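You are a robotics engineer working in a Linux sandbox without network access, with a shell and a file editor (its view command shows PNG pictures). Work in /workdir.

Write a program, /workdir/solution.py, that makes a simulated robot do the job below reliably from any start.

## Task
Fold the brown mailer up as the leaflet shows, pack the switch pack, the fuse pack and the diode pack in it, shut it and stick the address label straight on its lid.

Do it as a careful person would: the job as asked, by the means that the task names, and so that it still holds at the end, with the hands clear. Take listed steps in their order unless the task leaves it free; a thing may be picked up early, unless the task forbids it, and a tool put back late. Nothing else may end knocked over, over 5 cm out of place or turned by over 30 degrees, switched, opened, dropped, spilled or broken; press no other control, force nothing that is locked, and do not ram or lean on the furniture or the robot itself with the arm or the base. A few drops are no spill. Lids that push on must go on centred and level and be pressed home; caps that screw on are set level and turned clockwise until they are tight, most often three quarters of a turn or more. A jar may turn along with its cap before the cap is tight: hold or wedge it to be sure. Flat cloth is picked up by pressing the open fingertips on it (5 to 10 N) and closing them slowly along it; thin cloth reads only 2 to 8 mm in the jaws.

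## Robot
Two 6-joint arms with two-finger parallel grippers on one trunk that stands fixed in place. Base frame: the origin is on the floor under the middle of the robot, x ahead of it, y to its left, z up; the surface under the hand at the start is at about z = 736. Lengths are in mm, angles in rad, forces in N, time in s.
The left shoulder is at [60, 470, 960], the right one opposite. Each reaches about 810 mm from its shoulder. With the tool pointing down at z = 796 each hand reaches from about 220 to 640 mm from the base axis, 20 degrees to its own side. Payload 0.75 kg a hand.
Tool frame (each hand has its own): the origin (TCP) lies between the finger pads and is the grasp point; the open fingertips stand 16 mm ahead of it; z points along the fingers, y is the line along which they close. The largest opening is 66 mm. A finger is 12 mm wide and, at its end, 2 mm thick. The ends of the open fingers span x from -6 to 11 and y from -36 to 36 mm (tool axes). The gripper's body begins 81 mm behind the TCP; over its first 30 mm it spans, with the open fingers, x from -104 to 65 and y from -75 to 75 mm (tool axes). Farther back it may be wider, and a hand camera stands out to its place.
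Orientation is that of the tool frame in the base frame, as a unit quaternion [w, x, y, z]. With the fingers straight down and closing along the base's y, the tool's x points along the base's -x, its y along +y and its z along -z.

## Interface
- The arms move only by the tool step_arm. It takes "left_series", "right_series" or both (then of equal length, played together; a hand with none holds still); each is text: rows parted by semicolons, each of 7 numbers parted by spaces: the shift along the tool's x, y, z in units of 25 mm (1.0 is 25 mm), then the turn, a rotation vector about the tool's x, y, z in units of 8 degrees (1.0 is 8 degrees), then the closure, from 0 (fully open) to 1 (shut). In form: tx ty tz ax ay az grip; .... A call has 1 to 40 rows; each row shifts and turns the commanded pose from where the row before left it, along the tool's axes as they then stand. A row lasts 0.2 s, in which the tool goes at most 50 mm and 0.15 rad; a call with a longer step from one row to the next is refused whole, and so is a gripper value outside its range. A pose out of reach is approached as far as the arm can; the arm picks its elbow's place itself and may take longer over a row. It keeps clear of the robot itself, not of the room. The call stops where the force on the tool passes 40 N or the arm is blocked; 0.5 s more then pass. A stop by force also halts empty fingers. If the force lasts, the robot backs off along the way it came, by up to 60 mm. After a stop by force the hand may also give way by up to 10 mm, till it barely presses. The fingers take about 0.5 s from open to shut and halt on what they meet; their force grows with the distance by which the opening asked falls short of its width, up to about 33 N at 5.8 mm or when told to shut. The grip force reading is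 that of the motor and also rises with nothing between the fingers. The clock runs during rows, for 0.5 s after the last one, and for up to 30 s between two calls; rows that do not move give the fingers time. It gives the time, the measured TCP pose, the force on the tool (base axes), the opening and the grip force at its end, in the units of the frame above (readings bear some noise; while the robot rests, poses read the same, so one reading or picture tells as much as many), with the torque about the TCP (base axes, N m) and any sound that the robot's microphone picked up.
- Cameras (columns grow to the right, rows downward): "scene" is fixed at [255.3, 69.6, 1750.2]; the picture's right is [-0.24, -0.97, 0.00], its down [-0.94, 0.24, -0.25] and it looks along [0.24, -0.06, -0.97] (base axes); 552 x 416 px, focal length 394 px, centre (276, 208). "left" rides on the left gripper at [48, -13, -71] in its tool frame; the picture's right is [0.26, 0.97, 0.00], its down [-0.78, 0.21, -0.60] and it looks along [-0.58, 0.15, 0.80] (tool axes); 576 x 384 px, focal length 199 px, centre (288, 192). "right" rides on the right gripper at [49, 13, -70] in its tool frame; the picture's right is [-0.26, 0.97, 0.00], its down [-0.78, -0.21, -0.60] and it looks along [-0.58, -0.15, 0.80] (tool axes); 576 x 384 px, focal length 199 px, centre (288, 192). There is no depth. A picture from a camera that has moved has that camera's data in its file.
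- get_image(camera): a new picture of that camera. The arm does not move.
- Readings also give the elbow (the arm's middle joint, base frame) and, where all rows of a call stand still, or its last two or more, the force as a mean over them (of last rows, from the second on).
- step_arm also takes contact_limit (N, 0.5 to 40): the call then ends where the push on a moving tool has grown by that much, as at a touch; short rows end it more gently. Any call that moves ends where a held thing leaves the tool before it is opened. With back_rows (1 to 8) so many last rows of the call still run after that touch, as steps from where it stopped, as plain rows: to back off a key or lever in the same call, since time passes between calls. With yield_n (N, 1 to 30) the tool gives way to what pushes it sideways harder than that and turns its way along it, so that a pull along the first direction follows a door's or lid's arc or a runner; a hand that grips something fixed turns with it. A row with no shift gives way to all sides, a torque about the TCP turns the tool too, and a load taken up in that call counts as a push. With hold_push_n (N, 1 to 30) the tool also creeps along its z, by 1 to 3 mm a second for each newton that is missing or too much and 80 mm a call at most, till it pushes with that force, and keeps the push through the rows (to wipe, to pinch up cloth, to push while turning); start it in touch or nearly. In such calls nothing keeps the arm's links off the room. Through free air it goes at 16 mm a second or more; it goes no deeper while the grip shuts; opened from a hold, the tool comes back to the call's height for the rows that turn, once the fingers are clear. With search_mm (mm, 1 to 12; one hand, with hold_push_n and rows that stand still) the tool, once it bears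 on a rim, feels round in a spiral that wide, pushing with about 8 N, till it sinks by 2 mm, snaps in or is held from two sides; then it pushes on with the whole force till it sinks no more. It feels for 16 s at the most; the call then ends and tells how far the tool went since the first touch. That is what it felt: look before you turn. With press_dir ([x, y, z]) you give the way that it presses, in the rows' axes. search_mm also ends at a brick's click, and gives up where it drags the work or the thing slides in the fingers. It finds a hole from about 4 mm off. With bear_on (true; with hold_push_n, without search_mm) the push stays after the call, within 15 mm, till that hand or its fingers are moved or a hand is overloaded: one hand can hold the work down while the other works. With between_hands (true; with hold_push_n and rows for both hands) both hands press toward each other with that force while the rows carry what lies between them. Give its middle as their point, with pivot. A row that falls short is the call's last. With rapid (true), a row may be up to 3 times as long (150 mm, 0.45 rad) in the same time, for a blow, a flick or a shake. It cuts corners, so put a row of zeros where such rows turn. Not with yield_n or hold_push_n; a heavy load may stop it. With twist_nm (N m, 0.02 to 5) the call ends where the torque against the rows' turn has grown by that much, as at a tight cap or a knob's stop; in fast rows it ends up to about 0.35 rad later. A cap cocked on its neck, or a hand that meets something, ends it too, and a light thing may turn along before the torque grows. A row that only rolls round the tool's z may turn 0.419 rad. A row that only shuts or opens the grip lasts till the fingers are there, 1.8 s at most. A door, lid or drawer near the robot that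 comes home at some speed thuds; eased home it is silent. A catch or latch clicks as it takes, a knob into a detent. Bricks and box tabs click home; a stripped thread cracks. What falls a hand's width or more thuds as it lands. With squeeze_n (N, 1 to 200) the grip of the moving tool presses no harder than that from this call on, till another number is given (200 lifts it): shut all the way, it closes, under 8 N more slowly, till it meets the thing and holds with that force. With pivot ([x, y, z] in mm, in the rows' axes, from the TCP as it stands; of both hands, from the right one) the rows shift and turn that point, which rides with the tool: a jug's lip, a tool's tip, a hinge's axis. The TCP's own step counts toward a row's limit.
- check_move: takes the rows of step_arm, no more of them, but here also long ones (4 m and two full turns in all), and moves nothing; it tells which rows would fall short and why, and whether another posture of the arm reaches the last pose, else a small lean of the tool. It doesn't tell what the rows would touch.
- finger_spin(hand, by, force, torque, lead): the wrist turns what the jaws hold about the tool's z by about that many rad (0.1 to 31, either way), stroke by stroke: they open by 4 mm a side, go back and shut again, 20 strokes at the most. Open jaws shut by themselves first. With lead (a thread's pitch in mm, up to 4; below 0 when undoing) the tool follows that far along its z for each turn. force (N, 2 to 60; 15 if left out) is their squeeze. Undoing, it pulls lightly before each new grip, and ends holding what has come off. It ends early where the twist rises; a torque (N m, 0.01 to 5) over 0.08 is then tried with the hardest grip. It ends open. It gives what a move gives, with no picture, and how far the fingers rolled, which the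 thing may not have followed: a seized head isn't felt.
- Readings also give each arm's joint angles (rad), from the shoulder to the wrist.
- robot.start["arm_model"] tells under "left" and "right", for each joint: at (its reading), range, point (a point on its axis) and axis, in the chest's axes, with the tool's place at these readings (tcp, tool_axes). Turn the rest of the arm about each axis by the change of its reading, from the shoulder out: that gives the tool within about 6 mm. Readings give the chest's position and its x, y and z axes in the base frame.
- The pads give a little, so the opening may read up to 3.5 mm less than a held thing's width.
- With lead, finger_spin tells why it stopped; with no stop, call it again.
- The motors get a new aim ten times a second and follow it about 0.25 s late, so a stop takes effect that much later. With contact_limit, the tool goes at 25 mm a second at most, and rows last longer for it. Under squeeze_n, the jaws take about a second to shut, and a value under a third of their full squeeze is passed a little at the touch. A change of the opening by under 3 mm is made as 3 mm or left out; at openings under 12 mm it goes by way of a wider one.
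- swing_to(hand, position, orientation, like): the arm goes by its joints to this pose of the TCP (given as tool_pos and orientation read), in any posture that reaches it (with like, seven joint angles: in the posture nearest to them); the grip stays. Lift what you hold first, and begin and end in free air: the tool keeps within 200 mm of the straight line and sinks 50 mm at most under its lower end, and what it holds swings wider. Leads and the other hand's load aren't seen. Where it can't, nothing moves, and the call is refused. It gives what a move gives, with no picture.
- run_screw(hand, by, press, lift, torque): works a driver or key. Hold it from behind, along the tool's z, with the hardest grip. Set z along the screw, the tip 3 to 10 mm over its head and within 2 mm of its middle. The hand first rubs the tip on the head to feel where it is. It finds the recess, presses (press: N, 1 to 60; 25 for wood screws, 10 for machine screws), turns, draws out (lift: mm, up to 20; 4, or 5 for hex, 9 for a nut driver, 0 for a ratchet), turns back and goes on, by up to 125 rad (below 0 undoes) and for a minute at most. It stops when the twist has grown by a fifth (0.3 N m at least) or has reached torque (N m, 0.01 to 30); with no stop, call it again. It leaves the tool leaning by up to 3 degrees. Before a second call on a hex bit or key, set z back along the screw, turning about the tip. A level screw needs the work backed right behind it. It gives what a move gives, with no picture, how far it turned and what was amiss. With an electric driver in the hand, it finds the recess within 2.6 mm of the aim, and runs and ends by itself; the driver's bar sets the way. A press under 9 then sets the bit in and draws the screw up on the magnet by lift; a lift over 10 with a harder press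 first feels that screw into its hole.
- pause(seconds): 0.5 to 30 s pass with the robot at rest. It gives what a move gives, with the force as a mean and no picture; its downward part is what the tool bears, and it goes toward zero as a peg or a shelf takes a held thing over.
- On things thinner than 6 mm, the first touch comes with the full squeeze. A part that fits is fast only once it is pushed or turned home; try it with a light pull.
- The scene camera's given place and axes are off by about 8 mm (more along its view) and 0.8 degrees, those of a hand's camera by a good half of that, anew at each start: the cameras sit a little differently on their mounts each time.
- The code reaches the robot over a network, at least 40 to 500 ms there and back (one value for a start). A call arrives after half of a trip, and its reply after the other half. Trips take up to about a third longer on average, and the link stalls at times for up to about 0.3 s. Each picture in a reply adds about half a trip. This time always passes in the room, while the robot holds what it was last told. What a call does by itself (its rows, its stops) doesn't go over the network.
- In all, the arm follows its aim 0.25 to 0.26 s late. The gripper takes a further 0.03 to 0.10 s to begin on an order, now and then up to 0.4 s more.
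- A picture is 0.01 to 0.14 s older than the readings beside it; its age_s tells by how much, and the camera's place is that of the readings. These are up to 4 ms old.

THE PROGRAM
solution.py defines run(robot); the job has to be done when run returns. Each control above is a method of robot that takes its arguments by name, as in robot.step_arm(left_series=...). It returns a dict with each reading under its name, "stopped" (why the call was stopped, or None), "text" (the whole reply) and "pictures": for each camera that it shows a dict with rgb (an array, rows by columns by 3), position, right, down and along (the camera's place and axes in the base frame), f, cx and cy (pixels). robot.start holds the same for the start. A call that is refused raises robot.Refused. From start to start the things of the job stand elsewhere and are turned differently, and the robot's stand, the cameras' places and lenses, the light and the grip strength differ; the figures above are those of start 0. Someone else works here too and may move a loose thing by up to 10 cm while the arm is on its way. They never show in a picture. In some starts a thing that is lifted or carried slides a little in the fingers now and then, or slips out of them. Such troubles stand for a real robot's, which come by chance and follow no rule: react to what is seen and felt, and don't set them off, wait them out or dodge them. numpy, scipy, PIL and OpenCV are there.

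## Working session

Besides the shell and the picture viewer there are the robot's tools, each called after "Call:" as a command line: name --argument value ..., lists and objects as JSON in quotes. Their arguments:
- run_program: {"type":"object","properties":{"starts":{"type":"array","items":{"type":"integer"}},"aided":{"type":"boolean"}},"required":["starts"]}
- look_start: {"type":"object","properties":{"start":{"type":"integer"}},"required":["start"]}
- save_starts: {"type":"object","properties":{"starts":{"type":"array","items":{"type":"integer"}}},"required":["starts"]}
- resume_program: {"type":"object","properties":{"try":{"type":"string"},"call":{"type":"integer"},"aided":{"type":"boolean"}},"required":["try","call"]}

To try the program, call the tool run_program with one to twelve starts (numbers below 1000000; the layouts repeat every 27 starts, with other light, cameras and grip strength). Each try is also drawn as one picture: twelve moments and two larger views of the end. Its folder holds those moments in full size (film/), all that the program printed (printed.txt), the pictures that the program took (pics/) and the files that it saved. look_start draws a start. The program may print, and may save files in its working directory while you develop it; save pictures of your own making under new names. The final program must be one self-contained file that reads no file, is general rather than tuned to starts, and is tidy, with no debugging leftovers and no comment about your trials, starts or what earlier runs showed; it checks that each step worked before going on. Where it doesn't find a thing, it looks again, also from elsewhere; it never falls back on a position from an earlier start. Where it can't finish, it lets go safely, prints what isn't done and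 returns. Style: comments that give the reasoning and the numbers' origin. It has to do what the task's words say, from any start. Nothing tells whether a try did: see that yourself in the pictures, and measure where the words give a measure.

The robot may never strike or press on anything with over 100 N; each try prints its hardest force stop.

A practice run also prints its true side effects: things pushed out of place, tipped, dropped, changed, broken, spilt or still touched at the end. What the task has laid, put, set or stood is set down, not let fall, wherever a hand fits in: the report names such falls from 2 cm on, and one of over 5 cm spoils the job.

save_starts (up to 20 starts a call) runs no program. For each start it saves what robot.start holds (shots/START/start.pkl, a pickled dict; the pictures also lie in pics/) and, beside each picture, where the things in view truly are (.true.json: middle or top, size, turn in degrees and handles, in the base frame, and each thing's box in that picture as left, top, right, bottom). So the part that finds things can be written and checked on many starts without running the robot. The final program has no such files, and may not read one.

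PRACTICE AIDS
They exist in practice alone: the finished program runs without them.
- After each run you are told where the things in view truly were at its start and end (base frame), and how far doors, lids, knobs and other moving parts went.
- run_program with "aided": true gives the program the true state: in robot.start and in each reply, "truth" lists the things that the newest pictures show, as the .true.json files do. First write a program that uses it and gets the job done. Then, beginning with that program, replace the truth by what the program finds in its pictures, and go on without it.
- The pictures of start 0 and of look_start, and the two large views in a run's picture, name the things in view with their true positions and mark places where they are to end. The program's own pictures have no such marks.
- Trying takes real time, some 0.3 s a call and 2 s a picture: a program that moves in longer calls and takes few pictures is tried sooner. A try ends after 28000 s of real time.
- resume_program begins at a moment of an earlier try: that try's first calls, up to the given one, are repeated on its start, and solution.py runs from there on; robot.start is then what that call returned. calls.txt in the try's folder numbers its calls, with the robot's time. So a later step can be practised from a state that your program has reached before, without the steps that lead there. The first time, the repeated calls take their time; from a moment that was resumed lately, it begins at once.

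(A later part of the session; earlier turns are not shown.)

Call:
resume_program --try "083_start8" --call 282 --aided true

```text
start 8: the program crashed; ended at 651 s after 54 calls; force stops 0; side effects: wp box right inner is still touched; picture: runs/084_start8/film.png
truly, at the start (base frame, mm): brown mailer middle [460.0, -242.0, 746.0], turned 3.0 degrees; switch pack middle [305.0, 65.0, 753.0], turned 39.0 degrees; brown mailer inside top [460.0, -238.0, 748.0], turned 3.0 degrees; fuse pack middle [399.0, 77.0, 753.0], turned 27.0 degrees; diode pack middle [413.0, 158.0, 753.0], turned 112.0 degrees; address label middle [541.0, 6.0, 820.0], turned -60.0 degrees; brown mailer left outer wall middle [346.0, -249.0, 746.0], turned to -0.0 degrees (shut 90.0, open 0.0); brown mailer left wall top middle [311.0, -251.0, 746.0], turned to -0.0 degrees (shut 90.0, open 0.0); brown mailer left back ear middle [353.0, -167.0, 746.0], turned to 0.0 degrees (shut 90.0, open 0.0); brown mailer tuck flap middle [446.0, -1.0, 746.0], turned to -0.0 degrees (shut 90.0, open 0.0); brown mailer left inner wall middle [277.0, -253.0, 746.0], turned to -0.0 degrees (shut 90.0, open 0.0); brown mailer left front ear middle [363.0, -330.0, 746.0], turned to -0.0 degrees (shut 90.0, open 0.0); brown mailer back wall middle [456.0, -159.0, 746.0], turned to -0.0 degrees (shut 90.0, open 0.0); brown mailer left lid wing middle [356.0, -84.0, 746.0], turned to 0.0 degrees (shut 90.0, open 0.0); brown mailer front wall middle [465.0, -325.0, 746.0], turned to 0.0 degrees (shut 90.0, open 0.0); brown mailer lid middle [451.0, -78.0, 746.0], turned to -0.0 degrees (shut 90.0, open 0.0)
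truly, at the end (base frame, mm): brown mailer middle [451.0, -127.0, 746.0], turned -54.0 degrees; switch pack middle [305.0, 65.0, 753.0], turned 39.0 degrees; brown mailer inside top [454.0, -124.0, 748.0], turned -54.0 degrees; fuse pack middle [399.0, 77.0, 753.0], turned 27.0 degrees; diode pack middle [413.0, 158.0, 753.0], turned 112.0 degrees; address label middle [541.0, 6.0, 820.0], turned -60.0 degrees; brown mailer right inner wall middle [519.0, -219.0, 834.0], turned to 0.5 degrees (shut 90.0, open 0.0); brown mailer right wall top middle [522.0, -223.0, 801.0], turned to 46.0 degrees (shut 90.0, open 0.0); brown mailer front wall middle [406.0, -160.0, 777.0], turned to 81.4 degrees (shut 90.0, open 0.0); brown mailer right front ear middle [471.0, -211.0, 780.0], turned to 90.3 degrees (shut 90.0, open 0.0); brown mailer right outer wall middle [512.0, -209.0, 772.0], turned to 53.4 degrees (shut 90.0, open 0.0); brown mailer right back ear middle [530.0, -170.0, 781.0], turned to 85.4 degrees (shut 90.0, open 0.0); brown mailer right lid wing middle [573.0, -155.0, 855.0], turned to 0.7 degrees (shut 90.0, open 0.0); brown mailer back wall middle [499.0, -91.0, 777.0], turned to 74.4 degrees (shut 90.0, open 0.0); brown mailer left outer wall middle [383.0, -34.0, 746.0], turned to 0.1 degrees (shut 90.0, open 0.0); brown mailer lid middle [517.0, -78.0, 855.0], turned to 0.4 degrees (shut 90.0, open 0.0)
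truly, parts that move: brown mailer left outer wall turns from 90 (shut) to 0 (open) degrees: -0 at the start, -0 to 0.9 on the way, 0.1 at the end; brown mailer left wall top turns from 90 (shut) to 0 (open) degrees: -0 at the start, -0 to -0 on the way, -0 at the end; brown mailer left back ear turns from 90 (shut) to 0 (open) degrees: 0 at the start, -1.1 to 0 on the way, -1 at the end; brown mailer tuck flap turns from 90 (shut) to 0 (open) degrees: -0 at the start, -0 to -0 on the way, -0 at the end; brown mailer left inner wall turns from 90 (shut) to 0 (open) degrees: -0 at the start, -0 to -0 on the way, -0 at the end; brown mailer left front ear turns from 90 (shut) to 0 (open) degrees: -0 at the start, -1.2 to -0 on the way, -1.2 at the end; brown mailer back wall turns from 90 (shut) to 0 (open) degrees: -0 at the start, -0 to 87.8 on the way, 74.4 at the end; brown mailer left lid wing turns from 90 (shut) to 0 (open) degrees: 0 at the start, -0.8 to 0.2 on the way, 0.1 at the end
test
```

```bash
cd /workdir && W=400 ./l.sh
```

```text
== 084_start8
285 567s look M[378,-227,746]/-78/0 F81 B83 RBe85 RFe90 Rt51
291 580s look M[459,-142,746]/-50/0 F81 B81 RBe85 RFe90 Rt51
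295 590s engage R@[146,4,0] az-24 el0 r90 f0 L@[-35,-94,2] az-128 el0 r90 f0
328 643s STOP stopped in row 8 (right hand): the held thing left the tool; the commanded pose is now the measured one
333 650s perform F91|F80 B78 Ro-5 T11|F77 Ro-2 tip15 T15|Ro-5 Rt54 T13|F80 Ro2 Rt46 tip0 T11|F91 B75 Ro10|Ro70 Rt20 Ri-3|Ro83 Rt34|Ro71 Rt62 Ri4|Ro54 Rt72 Ri9|Ro61 Ri13|Ro78 Rt40 Ri-0|Ro66 Rt45|F81 Ro54
336 650s look M[451,-127,746]/-54/0 F81 B74 RBe85 RFe90 Ro53 Rt46
states 295 336
```

```bash
cd /workdir && cat > /tmp/e.py <<'EOF'
import sys,re; sys.path.insert(0,'/workdir/dev')
from ed import sub
sub('55',"near = arc[0]._replace(tool=shift(72 * outward) @ arc[0].tool, shape=tipped(shape))",
 "near = arc[0]._replace(tool=shift(66 * outward) @ arc[0].tool @ shift(15 * np.outer(ways.finger, Y)), gap=arc[0].gap - 30, shape=tipped(shape))")
sub('55',"""        angles, _, depth, gap = stages[-1]
""","""        angles, _, depth, gap = stages[-1]
        if sum(angles) < 270:
            return [backed_off(near, 15, 10), near, *arc, backed_off(arc[-1], 45, 0)]
""")
s=open('src/70_folding.py').read()
s=s[:s.index('def right_back_wall')]+'''def holding_back(shape, side):
    """A pinch on the far wing, which keeps the back wall upright."""
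    wing = f'{opposite(side)} wing'
    return pinching(shape, wing, spots_on(wing, 30, SIDES[side] * np.array([4, 14]), MID), push=-5 * Z,
                    upright={'back wall': 87, 'lid': shape.angles['lid'] + 2})


ROLL = (((0, 130, 0), 33, 8, 46), ((22, 114, 0), 33, 13, 50), ((45, 95, 0), 34, 15, 54), ((70, 76, 0), 38, 15, 54),
        ((90, 74, 0), 44, 15, 54), ((90, 82, 0), 62, 17, 52), ((90, 92, 14), 78, 22, 50), ((90, 92, 38), 90, 31, 45),
        ((90, 92, 58), 90, 43, 34), ((90, 85, 80), 90, 48, 23), ((90, 90, 90), 88, 48, 10))


def roll_side(shape, side):
    """The ears fit under a side's top only while the walls are upright, and the back wall sinks under the lid's weight.
    So the first side is only set up at first, and rolled in when the other hand is free to hold that wall."""
    flat, first = shape.angles[f'{side} outer wall'] < 22, not shape.locked(opposite(side))
    stages = ROLL[2:] if not flat else ROLL[:5] + ROLL[3:1:-1] if first else ROLL
    holder = holding_back(shape, side) if first and not flat else holding_front(shape, side, (-20, -35, -50), 86, 2)
    return Task([rolling(holder.keys[2].shape, side_panels(side), range(-28, 29, 4), stages), holder], lift=TIPPING * flat)
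'''
open('src/70_folding.py','w').write(s)
s=open('dev/x_back.py').read()
s=re.sub(r"      \(lambda s,d=d:right_back_wall.*\n","      (lambda s,d=d:roll_side(s,d),0,side_angles(d,50,70,0),lambda A,d=d:A[f'{d} outer wall']>22 or d=='left'),\n",s)
s=s.replace("{f'{d} {e} ear':82}","{f'{d} {e} ear':85,**({'back wall':74} if d=='right' else {})}").replace("0,side_angles(d,90,90,90)","0,{**side_angles(d,90,90,90),'front wall':88,'back wall':88}").replace("0,64,0","0,51,0")
s=s.replace("def main","del STEPS[11]\ndef main")
open('dev/x_back.py','w').write(s)
EOF
python3 /tmp/e.py;  N=24 ./go.sh x_back 083_start8/state_262
```

```text
262 516s step 6 [20, 40]
263 522s engage R@[146,28,0] az-0 el0 r90 f0 L@[-35,-94,2] az-128 el0 r90 f0
275 547s step 7 [50, 0]
275 547s SETBACK 7 there is no place on the table where the arms can do this
```

```bash
cd /workdir && cat > /tmp/e.py <<'EOF'
import sys,re; sys.path.insert(0,'/workdir/dev')
from ed import sub
sub('55',"""        held = shape.bent(upright or {name: shape.angles[name] + max(38 - shape.slope(name), 0)})
        lack = abs(held.slope(name) - shape.slope(name))
        keys = [key(held, min(28 + 1.7 * lack, OPEN))._replace(shape=shape, touching=()), key(held, wait=1.0, push=push)]
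""","""        lack = max(38 - shape.slope(name), 0)
        held = shape.bent({name: shape.angles[name] + lack})
        keys = [key(held, min(32 + 1.6 * lack, OPEN))._replace(shape=shape, touching=()),
                key(held.bent(upright), speed=30, wait=1.0, push=push)]
""")
sub('55',"upright=None","upright=()")
sub('20',"return Mailer(self.pose, {**self.angles, **angles})","return Mailer(self.pose, {**self.angles, **dict(angles)})")
EOF
python3 /tmp/e.py;  N=24 ./go.sh x_back 083_start8/state_262
```

```text
262 516s step 6 [20, 41]
267 534s tow R@[55,-94,2] az-90 el0 r90 f0(420.0,-180.0)/-90.0
268 542s engage R@[146,28,0] az-0 el0 r90 f0 L@[-35,-94,2] az-128 el0 r90 f0
280 567s step 7 [50, 21]
285 590s tow R@[55,-94,2] az-102 el0 r270 f0(320.0,-80.0)/110.0
286 596s engage L@[146,20,0] az-28 el0 r270 f0 R@[-102,177,2] az168 el0 r90 f0
296 626s step 8 [12, 28]
297 634s engage R@[-118,69,0] az170 el40 r135 f35 L@[28,-94,2] az-78 el0 r270 f0
307 666s step 9 [65, 45]
308 668s engage R@[-195,-30,0] az-168 el0 r90 f0.12 L@[20,-94,2] az-78 el0 r270 f0
320 693s step 10 [85, 28]
321 699s engage R@[-114,-104,0] az-150 el66 r300 f0 L@[45,-94,2] az-65 el0 r270 f0
331 725s step 11 [2, 38]
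332 733s engage R@[-146,-20,0] az180 el0 r90 f0 L@[35,-94,2] az-65 el0 r90 f0
344 767s DONE
```

```bash
cd /workdir && cat > /tmp/e.py <<'EOF'
import sys,re; sys.path.insert(0,'/workdir/dev')
from ed import sub
sub('55',"""            arc[0] = arc[0]._replace(tool=shift(7 * Z - (ways.spot + 22) * Y) @ arc[0].tool, shape=tipped(arc[0].shape))
            near = arc[0]._replace(tool=shift(66 * outward) @ arc[0].tool @ shift(15 * np.outer(ways.finger, Y)), gap=arc[0].gap - 30, shape=tipped(shape))
""","""            # The hand comes nearly shut, so that the upper finger meets the flap low down, and near the front, where that is lifted most.
            near = key(stages[0][0], 44, -60, 18)._replace(shape=shape)
            near, arc[0] = (k._replace(tool=shift(7 * Z - (ways.spot + 22) * Y) @ k.tool, shape=tipped(k.shape)) for k in (near, arc[0]))
""")
sub('70',"(((0, 130, 0), 33, 8, 46), ((22, 114, 0), 33, 13, 50), ((45, 95, 0), 34, 15, 54)","(((0, 134, 0), 37, 8, 48), ((22, 117, 0), 36, 13, 50), ((45, 96, 0), 35, 15, 54)")
EOF
python3 /tmp/e.py;  N=24 ./go.sh x_back 083_start8/state_262
```

```text
262 516s step 6 [332, 41]
263 526s engage R@[146,-24,0] az8 el0 r270 f0 L@[-35,-94,2] az-128 el0 r90 f0
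275 551s step 7 [50, 21]
280 578s tow R@[55,-94,2] az-102 el0 r270 f0(300.0,-100.0)/100.0
281 584s engage L@[146,0,0] az-16 el0 r270 f0 R@[-102,177,2] az155 el0 r90 f0
291 614s step 8 [12, 28]
292 622s engage R@[-118,69,0] az180 el40 r120 f25 L@[45,-94,2] az-78 el0 r90 f0
302 653s step 9 [65, 45]
303 660s engage R@[-195,-30,0] az-168 el0 r90 f0.25 L@[20,-94,2] az-65 el0 r270 f0
315 685s step 10 [85, 28]
316 690s engage R@[-114,-104,0] az-120 el66 r270 f0 L@[45,-94,2] az-65 el0 r270 f0
326 716s step 11 [36, 38]
327 725s engage R@[-146,24,0] az-152 el0 r90 f0 L@[35,-94,2] az-65 el0 r90 f0
339 760s DONE
```

Call:
resume_program --try "083_start8" --call 262 --aided true

```text
start 8: the program crashed; ended at 832 s after 181 calls; force stops 0; side effects: none; picture: runs/085_start8/film.png
truly, at the start (base frame, mm): brown mailer middle [460.0, -242.0, 746.0], turned 3.0 degrees; switch pack middle [305.0, 65.0, 753.0], turned 39.0 degrees; brown mailer inside top [460.0, -238.0, 748.0], turned 3.0 degrees; fuse pack middle [399.0, 77.0, 753.0], turned 27.0 degrees; diode pack middle [413.0, 158.0, 753.0], turned 112.0 degrees; address label middle [541.0, 6.0, 820.0], turned -60.0 degrees; brown mailer left outer wall middle [346.0, -249.0, 746.0], turned to -0.0 degrees (shut 90.0, open 0.0); brown mailer left wall top middle [311.0, -251.0, 746.0], turned to -0.0 degrees (shut 90.0, open 0.0); brown mailer left back ear middle [353.0, -167.0, 746.0], turned to 0.0 degrees (shut 90.0, open 0.0); brown mailer tuck flap middle [446.0, -1.0, 746.0], turned to -0.0 degrees (shut 90.0, open 0.0); brown mailer left inner wall middle [277.0, -253.0, 746.0], turned to -0.0 degrees (shut 90.0, open 0.0); brown mailer left front ear middle [363.0, -330.0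, 746.0], turned to -0.0 degrees (shut 90.0, open 0.0); brown mailer back wall middle [456.0, -159.0, 746.0], turned to -0.0 degrees (shut 90.0, open 0.0); brown mailer left lid wing middle [356.0, -84.0, 746.0], turned to 0.0 degrees (shut 90.0, open 0.0); brown mailer front wall middle [465.0, -325.0, 746.0], turned to 0.0 degrees (shut 90.0, open 0.0); brown mailer lid middle [451.0, -78.0, 746.0], turned to -0.0 degrees (shut 90.0, open 0.0)
truly, at the end (base frame, mm): brown mailer middle [341.0, -75.0, 746.0], turned 104.0 degrees; switch pack middle [305.0, 65.0, 753.0], turned 39.0 degrees; brown mailer inside top [337.0, -76.0, 748.0], turned 104.0 degrees; fuse pack middle [399.0, 77.0, 753.0], turned 27.0 degrees; diode pack middle [413.0, 158.0, 753.0], turned 112.0 degrees; address label middle [541.0, 6.0, 820.0], turned -60.0 degrees; brown mailer left wall top middle [360.0, -153.0, 810.0], turned to 83.4 degrees (shut 90.0, open 0.0); brown mailer right wall top middle [322.0, 3.0, 809.0], turned to 91.1 degrees (shut 90.0, open 0.0); brown mailer left inner wall middle [359.0, -149.0, 780.0], turned to 95.9 degrees (shut 90.0, open 0.0); brown mailer left outer wall middle [361.0, -156.0, 778.0], turned to 89.6 degrees (shut 90.0, open 0.0); brown mailer left lid wing middle [313.0, -180.0, 859.0], turned to -1.3 degrees (shut 90.0, open 0.0); brown mailer front wall middle [392.0, -63.0, 778.0], turned to 89.1 degrees (shut 90.0, open 0.0); brown mailer right inner wall middle [323.0, -1.0, 779.0], turned to 88.3 degrees (shut 90.0, open 0.0); brown mailer right outer wall middle [321.0, 6.0, 778.0], turned to 89.6 degrees (shut 90.0, open 0.0); brown mailer right lid wing middle [269.0, 5.0, 859.0], turned to 0.7 degrees (shut 90.0, open 0.0);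 brown mailer lid middle [291.0, -87.0, 859.0], turned to 0.1 degrees (shut 90.0, open 0.0)
truly, parts that move: brown mailer left outer wall turns from 90 (shut) to 0 (open) degrees: -0 at the start, -0 to 90.4 on the way, 89.6 at the end; brown mailer left wall top turns from 90 (shut) to 0 (open) degrees: -0 at the start, -0 to 99 on the way, 83.4 at the end; brown mailer left back ear turns from 90 (shut) to 0 (open) degrees: 0 at the start, -1.1 to 142.7 on the way, 89.4 at the end; brown mailer tuck flap turns from 90 (shut) to 0 (open) degrees: -0 at the start, -0 to -0 on the way, -0 at the end; brown mailer left inner wall turns from 90 (shut) to 0 (open) degrees: -0 at the start, -0 to 109.5 on the way, 95.9 at the end; brown mailer left front ear turns from 90 (shut) to 0 (open) degrees: -0 at the start, -1.2 to 151.7 on the way, 89.4 at the end; brown mailer back wall turns from 90 (shut) to 0 (open) degrees: -0 at the start, -0 to 89.7 on the way, 89.7 at the end; brown mailer left lid wing turns from 90 (shut) to 0 (open) degrees: 0 at the start, -2.9 to 2.2 on the way, -1.3 at the end
test
```

```bash
cd /workdir && W=400 ./l.sh
```

```text
== 085_start8
267 529s look M[364,-212,746]/-88/0 F81 B73 RBe85 RFe90 Rt51
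267 529s engage R@[146,-24,0] az8 el0 r270 f0 L@[-35,-94,2] az-128 el0 r90 f0
285 558s perform F85|F68 tip18 T18|Rt146 Ri7 T16|F86 Ro11 Rt127 tip0|RBe100 Ro89 Rt76 Ri2|RBe86 Ro42|F81
288 558s look M[365,-211,746]/-88/0 F81 B73 RBe86 RFe90 Ro42 Rt78 Ri2
300 598s look M[339,-80,746]/100/0 F81 B73 RBe86 RFe90 Ro42 Rt78
304 607s engage L@[146,0,0] az-16 el0 r270 f0 R@[-102,177,2] az168 el0 r90 f0
319 632s STOP stopped in row 7 (left hand): the held thing left the tool; the commanded pose is now the measured one
323 639s   >> heard: click
328 650s perform lid6 Lw-3|Rt86|Ro47 Rt101|B85 RBe90 RFe94 Ro90 Rt82 Ri11 T2|Rt88 Ri42 Lw-0|Ri72|F84 RFe91 Rt91|Ri69|Rt71 Ri109|Rt86 Ri95|F88 Lw-3|B88 Ri91|lid2
331 650s look M[338,-78,746]/102/0 F88 B88 RBe89 RFe89 Ro90 Rt88 Ri91
335 660s engage R@[-118,69,0] az170 el40 r135 f35 L@[45,-94,2] az-78 el0 r270 f0
357 700s perform F91|LBe19|LBe80|LBe142|LBe85
360 700s look M[339,-78,746]/102/0 F91 B90 RBe89 RFe90 Ro90 Rt88 Ri91 LBe85
365 712s engage R@[-195,-30,0] az-168 el0 r90 f0.25 L@[20,-94,2] az-65 el0 r90 f0
382 741s perform Lt3 Li3 T5|Lt66 Li13 T4|Lt72 Li4 T4|Lt51 Li1 T4
385 741s look M[340,-76,746]/102/0 F89 B90 RBe89 RFe89 Ro90 Rt88 Ri91 LBe85 Lo2 Lt51
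389 745s engage R@[-114,-104,0] az-150 el66 r30 f0 L@[28,-94,2] az-65 el0 r90 f0
409 779s perform LFe12|LFe152|LFe132|LFe90
412 779s look M[340,-77,746]/103/0 F91 B90 RBe89 RFe90 Ro90 Rt88 Ri91 LBe85 LFe90 Lt51
416 786s engage R@[-146,20,0] az-152 el0 r90 f0 L@[35,-94,2] az-65 el0 r90 f0
434 818s   >> heard: click
440 831s perform Rt91 Ri89 Lo49 T12|Lo59 T2|LBe88 Lo77 Lt63 T2|F88 Lo90 Lt98 Li6 T2|Li48|Lt71 Li110|Lt83 Li97
443 831s look M[341,-75,746]/104/0 F89 B90 RBe89 RFe90 Ro90 Rt91 Ri88 LBe89 LFe89 Lo90 Lt83 Li96
443 831s DONE
states 267 288 304 331 335 360 365 385 389 412 416 443
```

```bash
cd /workdir
cat src/40_vision.py src/60_bench.py
```

```text
# ---------------------------------------------------------------------------
# Seeing the mailer
# ---------------------------------------------------------------------------


def camera_pose(picture):
    axes = Rotation.from_matrix(np.c_[picture['right'], picture['down'], picture['along']])
    return pose_of(axes.as_matrix(), picture['position'])


def table_colour(picture):
    """The table is the coldest large surface in the room; it serves as the grey card."""
    rgb = cv2.GaussianBlur(np.asarray(picture['rgb'], np.float32), (0, 0), 1.5).reshape(-1, 3)
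    rgb = rgb[rgb.min(1) > 55]
    warmth = np.log(rgb[:, 0] / rgb[:, 2])
    usual = np.percentile(warmth, 6)
    for _ in range(3):
        like = abs(warmth - usual) < 0.05
        usual = np.median(warmth[like])
    return np.median(rgb[like], 0)


class View:
    """A picture, the pose of its camera and what its colours mean.
    Colours are divided by the table's, which takes out the camera's cast."""

    def __init__(self, picture, pose, table):
        self.pose = pose
        self.focal = picture['f']
        self.centre = np.array([picture['cx'], picture['cy']]) - 0.5
        self.rgb = cv2.GaussianBlur(np.asarray(picture['rgb'], np.float32), (0, 0), 0.6) / table
        self.grey = self.rgb.mean(2)
        red, green, blue = np.moveaxis(np.log(cv2.GaussianBlur(self.rgb, (0, 0), 0.6) + 0.02), 2, 0)
        # Colour ratios hardly change in shadow.  Warmth is 0 for the table, 0.12 for
        # the feeder, 0.22 for the robot, 0.5 for the floor and 0.63 for the card.
        self.warmth, self.tint = red - blue, green - (red + blue) / 2
        self.card = (abs(self.warmth - 0.7) < 0.2) & (abs(self.tint - 0.03) < 0.08) & (self.grey > 0.2)
        self.table = (abs(self.warmth) < 0.11) & (abs(self.tint) < 0.07) & (self.grey > 0.4)
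        # This mix is zero on card however it is lit, and 1 on the table.  Being linear,
        # it has its steepest slope right on a blurred edge, which a ratio would not.
        self.not_card = (self.rgb[..., 2] - 0.52 * self.rgb[..., 0]) / 0.48

    @property
    def eye(self):
        return self.pose[:3, 3]

    def project(self, points):
        local = (points - self.eye) @ self.pose[:3, :3]
        return self.centre + self.focal * local[..., :2] / np.maximum(local[..., 2:], 1e-3)

    def ground(self, pixels, height):
        """Where the rays through these pixels reach that height."""
        pixels = (np.asarray(pixels, float) - self.centre) / self.focal
        ray = rotate(self.pose, np.concatenate([pixels, np.ones_like(pixels[..., :1])], -1))
        return self.eye + ray * (height - self.eye[2]) / np.minimum(ray[..., 2:], -1e-3)

    def sample(self, image, pixels, outside=0.0):
        return ndimage.map_coordinates(np.asarray(image, np.float32), [pixels[..., 1], pixels[..., 0]],
                                       order=1, cval=outside)


Edges = namedtuple('Edges', 'panel point pixel normal slope behind')


def visible_edges(view, mailer):
    """The panels' edges that the view should show.

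    normal points out of the panel in the picture, slope is how the edge moves
    along it (px per mm) when its point moves, behind is the panel that shows
    beyond the edge (-1: none).
    """
    frames = mailer.frames[EDGE_PANEL]
    middle, out, face = apply(frames, EDGE_POINT), rotate(frames, EDGE_NORMAL), frames[:, :3, 2]
    to_eye = unit(view.eye - middle)
    # Where the cut face shows, the outline is made by its far rim.
    point = middle - MID * face * np.sign(dot(face, to_eye) * dot(out, to_eye))[:, None]
    across = unit(np.cross(np.cross(face, out), to_eye))
    across *= np.sign(dot(across, out))[:, None]
    pixel = view.project(point)
    jacobian = np.stack([view.project(point + 0.01 * axis) - pixel for axis in (X, Y, Z)], -1) / 0.01
    tangent = unit(np.einsum('nij,nj->ni', jacobian, np.cross(face, out)))
    normal = tangent[:, ::-1] * [1, -1]
    slope = np.einsum('ni,nij->nj', normal, jacobian)
    sign = np.sign(dot(slope, across))[:, None]
    margin = MID + 2.5 / np.maximum(abs(dot(slope, across)), 0.05)
    _, covered = mailer.cast(view.eye, middle - out)
    behind, depth = mailer.cast(view.eye, middle + across * margin[:, None])
    keep = ((covered > -2) & (depth > -3 * margin) & (abs(dot(face, to_eye)) > 0.05)
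            & (pixel > 3).all(1) & (pixel < 2 * view.centre - 3).all(1) & (dot(to_eye, view.pose[:3, 2]) < -0.3))
    return Edges(*(a[keep] for a in (EDGE_PANEL, point, pixel, normal * sign, slope * sign, behind)))


def outline_offsets(view, mailer, reach):
    """The edges of card against table that are found within reach (px), and how far off they lie."""
    edges = visible_edges(view, mailer)
    edges = Edges(*(a[edges.behind < 0] for a in edges))
    steps = np.arange(-reach - 3, reach + 3.1, 0.5)
    line = edges.pixel[:, None] + edges.normal[:, None] * steps[:, None]
    value, card, table = (view.sample(image, line) for image in (view.not_card, view.card, view.table))
    rise = value[:, 8:-4] - value[:, 4:-8]
    proper = (card[:, :-12] + card[:, 2:-10] > 0.5) & (table[:, 12:] > 0.5)
    best = np.clip((rise * proper).argmax(1), 1, rise.shape[1] - 2)
    before, peak, after = (rise[np.arange(len(best)), best + k] for k in (-1, 0, 1))
    found = proper[np.arange(len(best)), best] & (peak > 0.12) & (peak >= np.maximum(before, after))
    offset = steps[6:-6][best] + 0.25 * (after - before) / np.maximum(2 * peak - before - after, 1e-6)
    return Edges(*(a[found] for a in edges)), offset[found]


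def edge_wrenches(edges, frame):
    """How far (px) each edge moves per unit of a twist given in this frame."""
    point, slope = apply(inverse(frame), edges.point), edges.slope @ frame[:3, :3]
    return np.c_[np.cross(point, slope), slope]


def robust_step(jacobian, offset, scale, stiffness, drift):
    """One least-squares step that heeds outliers little.  The unknowns are held
    to their first values by the stiffness matrix and have drifted from them."""
    step = np.zeros(len(drift))
    for _ in range(4):
        weight = 1 / (1 + ((offset - jacobian @ step) / scale) ** 2)
        information = jacobian.T @ (jacobian * weight[:, None])
        step = np.linalg.solve(information + stiffness, jacobian.T @ (weight * offset) - stiffness @ drift)
    return step, information


def fit_camera(view, mailer, reaches=(14, 10, 6, 4, 2, 2)):
    """Move the view's camera until the mailer's outline fits.  Gives the information
    matrix of the camera's twist and the number of edge points that fit."""
    stiffness = np.diag(np.repeat([0.05, 30.0], 3) ** -2)
    for reach in reaches:
        edges, offset = outline_offsets(view, mailer, reach)
        step, information = robust_step(-edge_wrenches(edges, view.pose), offset, reach / 5, stiffness, np.zeros(6))
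        view.pose = view.pose @ nudge(step)
    return information, (abs(offset) < 0.7).sum()


def best_match(view, evidence, draw, size, near, spread, yaws, cell, method):
    """Slide the templates draw(yaw, ticks), size wide, over a level plan of the evidence,
    within the spread of the point near.  Gives the best score and its pose."""
    half, slack = int(size / 2 / cell), int(spread / cell)
    ticks = cell * np.arange(-half - slack, half + slack + 1)
    pixels = view.project(near + np.stack(np.meshgrid(ticks, ticks, [0.0]), -1)[:, :, 0])
    plan = cv2.remap(evidence.astype(np.float32), np.clip(pixels, -9, 9999).astype(np.float32), None,
                     cv2.INTER_LINEAR)
    found = []
    for yaw in yaws:
        template = draw(yaw, ticks[slack:len(ticks) - slack]).astype(np.float32)
        _, score, _, corner = cv2.minMaxLoc(cv2.matchTemplate(plan, template, method))
        found.append((score, *ticks[np.add(corner, half)], yaw))
    score, x, y, yaw = max(found)
    return score, lying(near[0] + x, near[1] + y, near[2], yaw)


def search(view, mailer, spread, yaws, cell=5.0):
    """Find the mailer, in its present shape, by its silhouette.  Gives the score (up to 1) and the mailer."""
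    near = mailer.pose[:3, 3]

    def draw(yaw, ticks):
        trial = mailer.at(lying(*near, yaw))
        shape = np.zeros((len(ticks),) * 2, np.uint8)
        for name in NAMES:
            corners = (view.ground(view.project(trial.corners(name)), near[2]) - near)[:, :2]
            cv2.fillPoly(shape, [np.rint(np.clip((corners - ticks[0]) / cell, -999, 999)).astype(np.int32)], 1)
        # Card is expected inside the silhouette and table in a band round it.
        template = 2.0 * shape - cv2.dilate(shape, np.ones((9, 9)))
        return template / abs(template).sum()

    score, pose = best_match(view, 1.0 * view.card - view.table, draw, 660, near, spread, yaws, cell, cv2.TM_CCORR)
    return score, mailer.at(pose)


def fit_mailer(views, mailer, reaches=(8, 5, 3, 2)):
    """Refine where the mailer lies from its outline in these views.  Each camera may
    give a little, by what calibration leaves.  Also gives the number of edge points that fit."""
    sigma = np.r_[0.1, 20, 20, np.tile(np.repeat([0.003, 0.8], 3), len(views))]
    drift = np.zeros(len(sigma))
    for reach in reaches:
        rows, offsets = [], []
        for k, view in enumerate(views):
            edges, offset = outline_offsets(view, mailer, reach)
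            row = np.zeros((len(offset), len(sigma)))
            row[:, :3] = edge_wrenches(edges, mailer.pose)[:, 2:5]
            row[:, 3 + 6 * k:9 + 6 * k] = -edge_wrenches(edges, view.pose)
            rows.append(row)
            offsets.append(offset)
        offsets = np.concatenate(offsets)
        step, _ = robust_step(np.concatenate(rows), offsets, reach / 5, np.diag(sigma ** -2), drift)
        drift += step
        mailer = mailer.at(mailer.pose @ nudge(np.r_[0, 0, step[:3], 0]))
        for k, view in enumerate(views):
            view.pose = view.pose @ nudge(step[3 + 6 * k:9 + 6 * k])
    return mailer, (abs(offsets) < 0.7).sum()
# ---------------------------------------------------------------------------
# The bench: knowing where things are, and getting about among them
# ---------------------------------------------------------------------------

# With these joints a hand hangs in front of its shoulder, out of the scene camera's way.
PARKED = np.array([0.0, -0.09, 1.78, 0.0, 1.45, 0.0])
# How large the errors in Arm.set_errors are expected to be, from the robot's description.
ERROR_SIZES = np.repeat([0.03, 0.03, 0.008, 4.0, 0.005, 3.0], 3)


class Bench:
    def __init__(self, robot):
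        self.rig = Rig(robot)
        self.random = np.random.default_rng(0)
        self.mailer = self.room = self.label = None
        self.packs = {}  # those still on the table

    @property
    def shape(self):
        return self.mailer.at(np.eye(4))

    # Getting about

    def clearance(self, arm, joints, gap, other_balls):
        balls = arm.balls(joints, gap)
        nearest = np.minimum(self.mailer.distance(balls[..., :3]), balls[..., 2] - self.rig.table_z)
        return np.min([(nearest - balls[..., 3]).min(-1), self.room.clearance(balls),
                       balls_apart(balls, other_balls), 3 * trunk_gap(arm.shoulder, arm.tool(joints))], 0)

    def route(self, arm, goal, gap, other_balls, wanted=30.0):
        """Joints that lead to the goal and keep clear of everything, or None.  Detours
        lift the arm at the shoulder near either end and, failing that, stray at random."""
        lift = -np.eye(6)[1]
        detours = [[]] + [[arm.q + a * lift, goal + b * lift] for a, b in
                          sorted(itertools.product((0.0, 0.12, 0.3, 0.55), repeat=2), key=sum)[1:]]
        stray = self.random.normal(size=(120, 3, 6)) * [0.2, 0.1, 0.25, 0.2, 0.2, 0.2]
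        detours += [[arm.q + a + 0.15 * lift, (arm.q + goal) / 2 + b + 0.5 * lift, goal + c + 0.15 * lift]
                    for a, b, c in stray]
        best = (np.inf, None)
        for detour in detours:
            stops = [arm.q, *(np.clip(q, JOINT_LOW, JOINT_HIGH) for q in detour), goal]
            joints = np.concatenate([[arm.q]] + [joint_line(a, b) for a, b in zip(stops, stops[1:])])
            fine = ndimage.zoom(joints, (3, 1), order=1, mode='nearest')
            clear = np.min([self.clearance(arm, fine, g, other_balls) for g in {arm.gap, gap}], 0)
            # Near its ends the route cannot be much clearer than they are.
            way = np.r_[0, np.cumsum(norm(np.diff(arm.tool(fine)[:, :3, 3], axis=0)))]
            needed = np.minimum(wanted, np.minimum(clear[0] + 0.15 * way, clear[-1] + 0.15 * (way[-1] - way)))
            lack = (needed - clear).max()
            if lack < best[0] and clear.min() > min(6, clear[0] - 2, clear[-1] - 2):
                best = (lack, joints[1:])
                if lack < 3:
                    break
        return best[1]

    def travel(self, goals, wanted=30.0):
        """Bring one or both arms to their goals, each given as (joints, opening)."""
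        for order in itertools.permutations(goals):
            standing = {arm: arm.balls(arm.q, arm.gap) for arm in self.rig.arms}
            paths = []
            for arm in order:
                joints = self.route(arm, *goals[arm], standing[self.rig.other(arm)], wanted)
                if joints is None:
                    break
                standing[arm] = arm.balls(*goals[arm])
                arm.trim = np.zeros(6)  # it belonged to the old posture
                paths.append(Path(arm).through(joints, goals[arm][1], NO_PUSH).wait())
            else:
                steps = np.arange(max(len(path.rows) for path in paths))
                swept = [path.arm.balls(np.array([row.q for row in path.rows]).take(steps, 0, mode='clip'), OPEN)
                         for path in paths]
                for together in [paths] if balls_apart(swept[0], swept[-1]).min() > 25 else zip(paths):
                    self.rig.move(*together)
                for path in paths:
                    if len(path.rows) > 4:
                        path.arm.learn()
                return
        raise Setback('there is no clear way for the arms')

    def park(self, *arms):
        self.travel({arm: (PARKED, OPEN) for arm in arms or self.rig.arms})

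    def viewpoints(self, arm, target, distances, clear=40.0, elevations=(40, 88)):
        """Random postures in which the hand's camera has the target in the part
        of its picture that the fingers leave free."""
        count = 1500
        axes = leaning(*self.random.uniform([0, elevations[0], 0], [360, elevations[1], 360], (count, 3)).T)
        aim = turn(X, self.random.uniform(-25, -5, count)) @ turn(Y, self.random.uniform(-15, 15, count))
        camera = shift(target) @ axes @ shift(np.outer(self.random.uniform(*distances, count), -Z)) @ aim
        joints = arm.solve(camera @ inverse(arm.mount))
        joints = joints[(joint_margin(joints) > 0.1) & (abs(joints[:, 3]) < 1.6)]
        other = self.rig.other(arm)
        return joints[self.clearance(arm, joints, OPEN, other.balls(other.q, other.gap)) > clear]

    # Finding things

    def survey(self, view):
        """Find the packs, the label and the obstacles in a scene picture taken with the arms parked."""
        z = self.rig.table_z
        found = {name: spot(view, name, (480, 50, z + PACK_HEIGHT), 330, range(0, 180, 10), 3) for name in PACKS}
        score, self.label = spot(view, 'label', (560, 100, z + LABEL_HEIGHT), 280, range(-175, 0, 5), 3)
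        self.packs = {name: pose for name, (score, pose) in found.items()}
        self.room = Room(view, self.mailer, self.packs, self.label)

    def calibrate(self):
        """The flat blank is a target of known shape.  Pictures of it from many postures
        give each arm's errors, the table's height and the scene camera's true pose."""
        rig = self.rig
        scene = rig.view()
        score, self.mailer = search(scene, Mailer(shift([450, -130, rig.table_z])), 300, range(0, 360, 4))
        if score < 0.6:
            raise Setback('the blank is not in sight')
        self.survey(scene)
        sightings = {arm: self.sight_blank(arm) for arm in rig.arms}

        def misfit(x):
            rows = [x[4:]]
            for arm, errors in zip(rig.arms, x[4:].reshape(2, -1)):
                arm.set_errors(errors * ERROR_SIZES)
                readings, cameras, weights = sightings[arm]
                off = twist_of(inverse(lying(*x[:4]) @ cameras) @ arm.tool(readings + arm.zero) @ arm.mount)
                rows.append(np.einsum('nij,nj->ni', weights, off).ravel())
            return np.concatenate(rows)

        first = np.r_[self.mailer.pose[:3, 3], yaw_of(self.mailer.pose), np.zeros(2 * len(ERROR_SIZES))]
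        best = optimize.least_squares(misfit, first, loss='soft_l1', f_scale=2.0).x
        scatter = np.sqrt(np.mean(misfit(best) ** 2))
        for arm in rig.arms:
            arm.q = arm.joints()
        rig.table_z, self.mailer = best[2], Mailer(lying(*best[:4]))
        scene = rig.view()
        self.locate_camera(scene, 40)
        rig.scene_pose = scene.pose = self.mailer.pose @ scene.pose
        self.survey(scene)
        return scatter

    def locate_camera(self, view, spread):
        """Give the view its pose in the flat blank's frame."""
        _, seen = search(view, self.mailer, spread, yaw_of(self.mailer.pose) + np.arange(-10, 11, 2))
        view.pose = inverse(seen.pose) @ view.pose
        return fit_camera(view, Mailer())

    def sight_blank(self, arm, count=11):
        """Joint readings, camera poses in the blank's frame and their weights, from postures far apart."""
        postures = np.concatenate([self.viewpoints(arm, apply(self.mailer.pose, [x, y, 0]), (170, 330), 70, (30, 88))
                                   for x, y in ((0, 0), (0, 140), (-80, 40), (80, 40))])
        chosen = [arm.q]
        for _ in range(count):
            apart = norm((postures[:, None] - chosen) * [3, 3, 3, 1.2, 1.5, 0.6]).min(1)
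            chosen.append(postures[apart.argmax()])
        sightings, chosen = [], chosen[1:]
        while chosen:
            self.travel({arm: (chosen.pop(np.argmin(norm(np.array(chosen) - arm.q))), OPEN)}, wanted=60)
            view = self.rig.view(arm)
            information, fitting = self.locate_camera(view, 70)
            if fitting > 70:
                # The encoders' steps alone leave 1.5 mrad and 0.4 mm.
                doubt = np.linalg.inv(information) + np.diag(np.repeat([0.0015, 0.4], 3) ** 2)
                sightings.append((arm.joints() - arm.zero, view.pose, np.linalg.cholesky(np.linalg.inv(doubt)).T))
        self.park(arm)
        if len(sightings) < 6:
            raise Setback(f'the {arm.name} camera saw too little of the blank')
        return tuple(map(np.array, zip(*sightings)))

    def look(self, *arms):
        """Bring the mailer's pose up to date from the scene camera and these arms' cameras."""
        for arm in self.rig.arms:
            arm.foot = arm.usual_foot
        views = [self.rig.view(arm) for arm in (None, *arms)]
        _, found = search(views[0], self.mailer, 130, yaw_of(self.mailer.pose) + np.arange(-30, 31, 3))
        if norm(found.pose[:3, 3] - self.mailer.pose[:3, 3]) > 8 or abs(yaw_of(inverse(found.pose) @ self.mailer.pose)) > 4:
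            self.mailer = found
        self.mailer, _ = fit_mailer(views[:1], self.mailer, (5, 3, 2))
        self.mailer, fitting = fit_mailer(views, self.mailer)
        # What is left of an arm's errors in this posture shows in how far its camera had to give.
        for arm, view in zip(arms, views[1:]):
            arm.foot = view.pose @ inverse(arm.tool() @ arm.mount) @ arm.foot
        return fitting
```

```bash
cd /workdir && cat > /tmp/e.py <<'EOF'
import sys,re; sys.path.insert(0,'/workdir/dev')
from ed import sub
s=open('src/55_strokes.py').read()
a,b=s.index('def doubling'),s.index('def sweeping')
s=s[:a]+'''def doubling(shape, name, ways, dwell):
    """Fold a flap over until it lies on its parent, from the side of the fold: one finger pushes it round,
    the other stays just behind the parent, and the hand shuts on the two.  follow is how far the hand turns."""
    base = PANELS[name].parent

    def keys_for(shape, ways):
        def key(bent):
            left = 170 - bent.angles[name]
            frame = bent.frame[base] @ turn(hinge_axis(name), -np.clip(0.6 * left - 9, 0, ways.follow))
            axes, across = frame @ ways.axes, frame[:, :3, 2]
            height = apply(inverse(bent.frame[base]) @ bent.frame[name], ways.spot[0])[2]
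            gap = np.clip((height + 2) / (across[0] @ bent.frame[base][:3, 2]), 0, OPEN)
            return Key(under_edge(bent, name, ways, axes, axes[:, :3, 2] - FINGER_TAPER * across, gap), gap, bent, (name, base), 30)

        arc = [key(bent) for bent in on_the_way(shape, [{name: 170}], 22)]
        near = arc[0]._replace(tool=arc[0].tool @ shift(-8 * Z))
        off = arc[-1]._replace(tool=arc[-1].tool @ shift(-4 * Z), gap=36.0, wait=0.4)
        return [backed_off(near), near, *arc, arc[-1]._replace(gap=0.0, wait=dwell), off,
                backed_off(off, 25, 0)._replace(gap=OPEN, speed=40), backed_off(off, 70, 0)._replace(gap=OPEN, speed=60)]

    return Stroke(shape, ways, keys_for)


def shutting(shape, stages):
    """Take the corner of lid and tuck flap between the fingertips and lead both through these pairs of angles.
    Then the front finger swings clear, and the other presses the lid home."""
    def keys_for(shape, ways):
        def key(lid, tuck, pitch, gap, inset, **more):
            bent = shape.bent({'lid': lid, 'tuck': tuck})
            tool = placed(turn(X, -pitch) @ ways.axes, fingertip(ways.finger, gap), ways.spot - inset * Y)
            return Key(bent.frame['lid'] @ tool, gap, bent, ('lid', 'tuck'), **{'speed': 35, **more})

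        # Either tip bears this far from the corner, as long as the hand opens wide enough.
        insets = [min(40, 29 / cosd(tuck / 2)) for _, tuck in stages]
        arc = [key(lid, tuck, 90 - tuck / 2, 2 * inset * cosd(tuck / 2) + CARD * sind(tuck / 2), inset)
               for (lid, tuck), inset in zip(stages, insets)]
        home = [key(stages[-1][0] + 3, 104, 58, OPEN, 36), key(79, 98, 70, OPEN, 30), key(90, 90, 80, OPEN, 26)]
        near = backed_off(arc[0], 8, 0)
        return [backed_off(near), near, *arc, *home, home[-1]._replace(push=-14 * Z, wait=2.0), backed_off(home[-1], 60)]

    return Stroke(shape, astride('tuck', spots_on('tuck', 0, (-30, 0, 30)), range(-40, 41, 10)), keys_for)


'''+s[b:]
open('src/55_strokes.py','w').write(s)
open('src/70_folding.py','a').write('''

def fold_wing(shape, side):
    """A wing goes into the box only if it stands square, and for that it has to be doubled right over."""
    name = f'{side} wing'
    ways = astride(name, spots_on(name, 34, [SIDES[side] * -8]), SIDES[side] * np.arange(0, 51, 10), [40], finger=1)
    return Task([doubling(shape, name, ways, 2.0), holding_front(shape, side, (20, -28, -55), 89)])


def crease_tuck(shape):
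    """The tuck flap is only started, so that it keeps its spring and holds the lid shut."""
    return Task([pinching(shape, 'tuck', spots_on('tuck', 36, (-30, 0, 30), MID), ({'tuck': 100}, {'tuck': 55}), 2)])


def shut_lid(shape):
    """Bent square, the tuck flap would come down on the front wall; it clears that from 107 degrees on."""
    lid, tuck = shape.angles['lid'], shape.angles['tuck']
    stages = [(lid, angle) for angle in np.linspace(tuck, 120, 5)] + [(angle, 120) for angle in np.linspace(lid, 64, 6)[1:]]
    tops = [(sx * 80.5, y, 66.5) for sx in BOTH for y in (-30, -10, 10)]
    return Task([shutting(shape, stages), pressing(shape, tops, [{'lid': a} for a in (30, 60, 90)], -14 * Z)])
''')
EOF
python3 /tmp/e.py; cat > dev/x_lid.py <<'EOF'
STEPS=[(lambda s,d=d:fold_wing(s,d),0,{f'{d} wing':92},lambda A,d=d:A[f'{d} wing']>85) for d in SIDES]
STEPS+=[(crease_tuck,0,{'tuck':55},lambda A:A['tuck']>40),(shut_lid,0,{'tuck':90,'lid':90},lambda A:A['lid']>85)]
def main(robot):
    fine('perform',5)
    steps(begin(robot,Handler),STEPS,1)
EOF
N=24 ./go.sh x_lid 085_start8/state_443
```

```text
443 831s step 0 [8, 38]
448 852s tow R@[28,-94,2] az-90 el0 r270 f0(320.0,-100.0)/-90.0
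449 859s engage R@[106,171,0] az10 el0 r270 f40 L@[-28,-94,2] az-115 el0 r90 f0
459 885s step 1 [8, 25]
460 893s engage L@[-106,171,0] az160 el0 r90 f40 R@[28,-94,2] az-90 el0 r270 f0
470 918s step 2 [20]
475 935s tow R@[-28,-94,2] az-78 el0 r270 f0(380.0,-160.0)/-140.0
476 938s engage R@[-30,250,2] az90 el0 r90 f0
485 958s step 3 [48, 170]
486 966s engage R@[30,214,0] az70 el0 r90 f0 L@[-80,-30,66] az-120 el43 r270 f0
496 991s DONE
```

Call:
resume_program --try "085_start8" --call 443 --aided true

```text
start 8: the program crashed; ended at 961 s after 76 calls; force stops 0; side effects: none; picture: runs/086_start8/film.png
truly, at the start (base frame, mm): brown mailer middle [460.0, -242.0, 746.0], turned 3.0 degrees; switch pack middle [305.0, 65.0, 753.0], turned 39.0 degrees; brown mailer inside top [460.0, -238.0, 748.0], turned 3.0 degrees; fuse pack middle [399.0, 77.0, 753.0], turned 27.0 degrees; diode pack middle [413.0, 158.0, 753.0], turned 112.0 degrees; address label middle [541.0, 6.0, 820.0], turned -60.0 degrees; brown mailer left outer wall middle [346.0, -249.0, 746.0], turned to -0.0 degrees (shut 90.0, open 0.0); brown mailer left wall top middle [311.0, -251.0, 746.0], turned to -0.0 degrees (shut 90.0, open 0.0); brown mailer left back ear middle [353.0, -167.0, 746.0], turned to 0.0 degrees (shut 90.0, open 0.0); brown mailer tuck flap middle [446.0, -1.0, 746.0], turned to -0.0 degrees (shut 90.0, open 0.0); brown mailer left inner wall middle [277.0, -253.0, 746.0], turned to -0.0 degrees (shut 90.0, open 0.0); brown mailer left front ear middle [363.0, -330.0, 746.0], turned to -0.0 degrees (shut 90.0, open 0.0); brown mailer back wall middle [456.0, -159.0, 746.0], turned to -0.0 degrees (shut 90.0, open 0.0); brown mailer left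 lid wing middle [356.0, -84.0, 746.0], turned to 0.0 degrees (shut 90.0, open 0.0); brown mailer front wall middle [465.0, -325.0, 746.0], turned to 0.0 degrees (shut 90.0, open 0.0); brown mailer lid middle [451.0, -78.0, 746.0], turned to -0.0 degrees (shut 90.0, open 0.0)
truly, at the end (base frame, mm): brown mailer middle [304.0, -91.0, 746.0], turned -77.0 degrees; switch pack middle [305.0, 65.0, 753.0], turned 39.0 degrees; brown mailer inside top [307.0, -90.0, 748.0], turned -77.0 degrees; fuse pack middle [399.0, 77.0, 753.0], turned 27.0 degrees; diode pack middle [413.0, 158.0, 753.0], turned 112.0 degrees; address label middle [541.0, 6.0, 820.0], turned -60.0 degrees; brown mailer left lid wing middle [327.0, 12.0, 859.0], turned to 6.4 degrees (shut 90.0, open 0.0); brown mailer front wall middle [254.0, -102.0, 778.0], turned to 91.0 degrees (shut 90.0, open 0.0); brown mailer right wall top middle [322.0, -169.0, 810.0], turned to 88.2 degrees (shut 90.0, open 0.0); brown mailer right lid wing middle [344.0, -150.0, 858.0], turned to 102.2 degrees (shut 90.0, open 0.0); brown mailer lid middle [351.0, -80.0, 859.0], turned to 0.9 degrees (shut 90.0, open 0.0); brown mailer right front ear middle [294.0, -175.0, 776.0], turned to 89.5 degrees (shut 90.0, open 0.0); brown mailer right inner wall middle [321.0, -165.0, 779.0], turned to 91.1 degrees (shut 90.0, open 0.0); brown mailer right outer wall middle [322.0, -172.0, 778.0], turned to 89.6 degrees (shut 90.0, open 0.0); brown mailer left wall top middle [285.0, -13.0, 810.0], turned to 83.1 degrees (shut 90.0, open 0.0); brown mailer tuck flap middle [348.0, -80.0, 937.0], turned to -0.0 degrees (shut 90.0, open 0.0)
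truly, parts that move: brown mailer left outer wall turns from 90 (shut) to 0 (open) degrees: -0 at the start, -0 to 90.4 on the way, 89.6 at the end; brown mailer left wall top turns from 90 (shut) to 0 (open) degrees: -0 at the start, -0 to 98.1 on the way, 83.1 at the end; brown mailer left back ear turns from 90 (shut) to 0 (open) degrees: 0 at the start, -1.1 to 142.7 on the way, 89.5 at the end; brown mailer tuck flap turns from 90 (shut) to 0 (open) degrees: -0 at the start, -0 to -0 on the way, -0 at the end; brown mailer left inner wall turns from 90 (shut) to 0 (open) degrees: -0 at the start, -0 to 109.6 on the way, 96.2 at the end; brown mailer left front ear turns from 90 (shut) to 0 (open) degrees: -0 at the start, -1.2 to 152.8 on the way, 89.4 at the end; brown mailer back wall turns from 90 (shut) to 0 (open) degrees: -0 at the start, -0 to 91.2 on the way, 91.1 at the end; brown mailer left lid wing turns from 90 (shut) to 0 (open) degrees: 0 at the start, -2.9 to 19.1 on the way, 6.4 at the end
test
```

```bash
cd /workdir && W=400 ./l.sh | sed 's/ F[0-9]* B.*Li[0-9]*//'
```

```text
== 086_start8
446 841s look M[338,-73,746]/102/0
453 860s look M[319,-99,746]/-91/0
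457 870s look M[318,-99,746]/-90/0
457 870s engage R@[106,171,0] az10 el0 r270 f40 L@[-28,-94,2] az-115 el0 r90 f0
485 915s perform lid7 Rw13 T4|Rw52 T4|lid2 Rw125 T4|lid-2 Rw154 T2|Rw172 T3|Rw143 T2|Rw102 T2
488 915s look M[318,-94,746]/-88/0
492 924s engage L@[-106,171,0] az160 el0 r90 f40 R@[28,-94,2] az-102 el0 r90 f0
516 960s perform lid8 Lw11 T3|lid11 Lw19 T4|Lw6 T4|Lw16 T4|lid5 Lw11 T4|lid9 Lw18 T5|lid4 Lw11 T3|lid1 Lw6
519 960s look M[304,-91,746]/-77/0 Lw6
states 457 488 492 519
```

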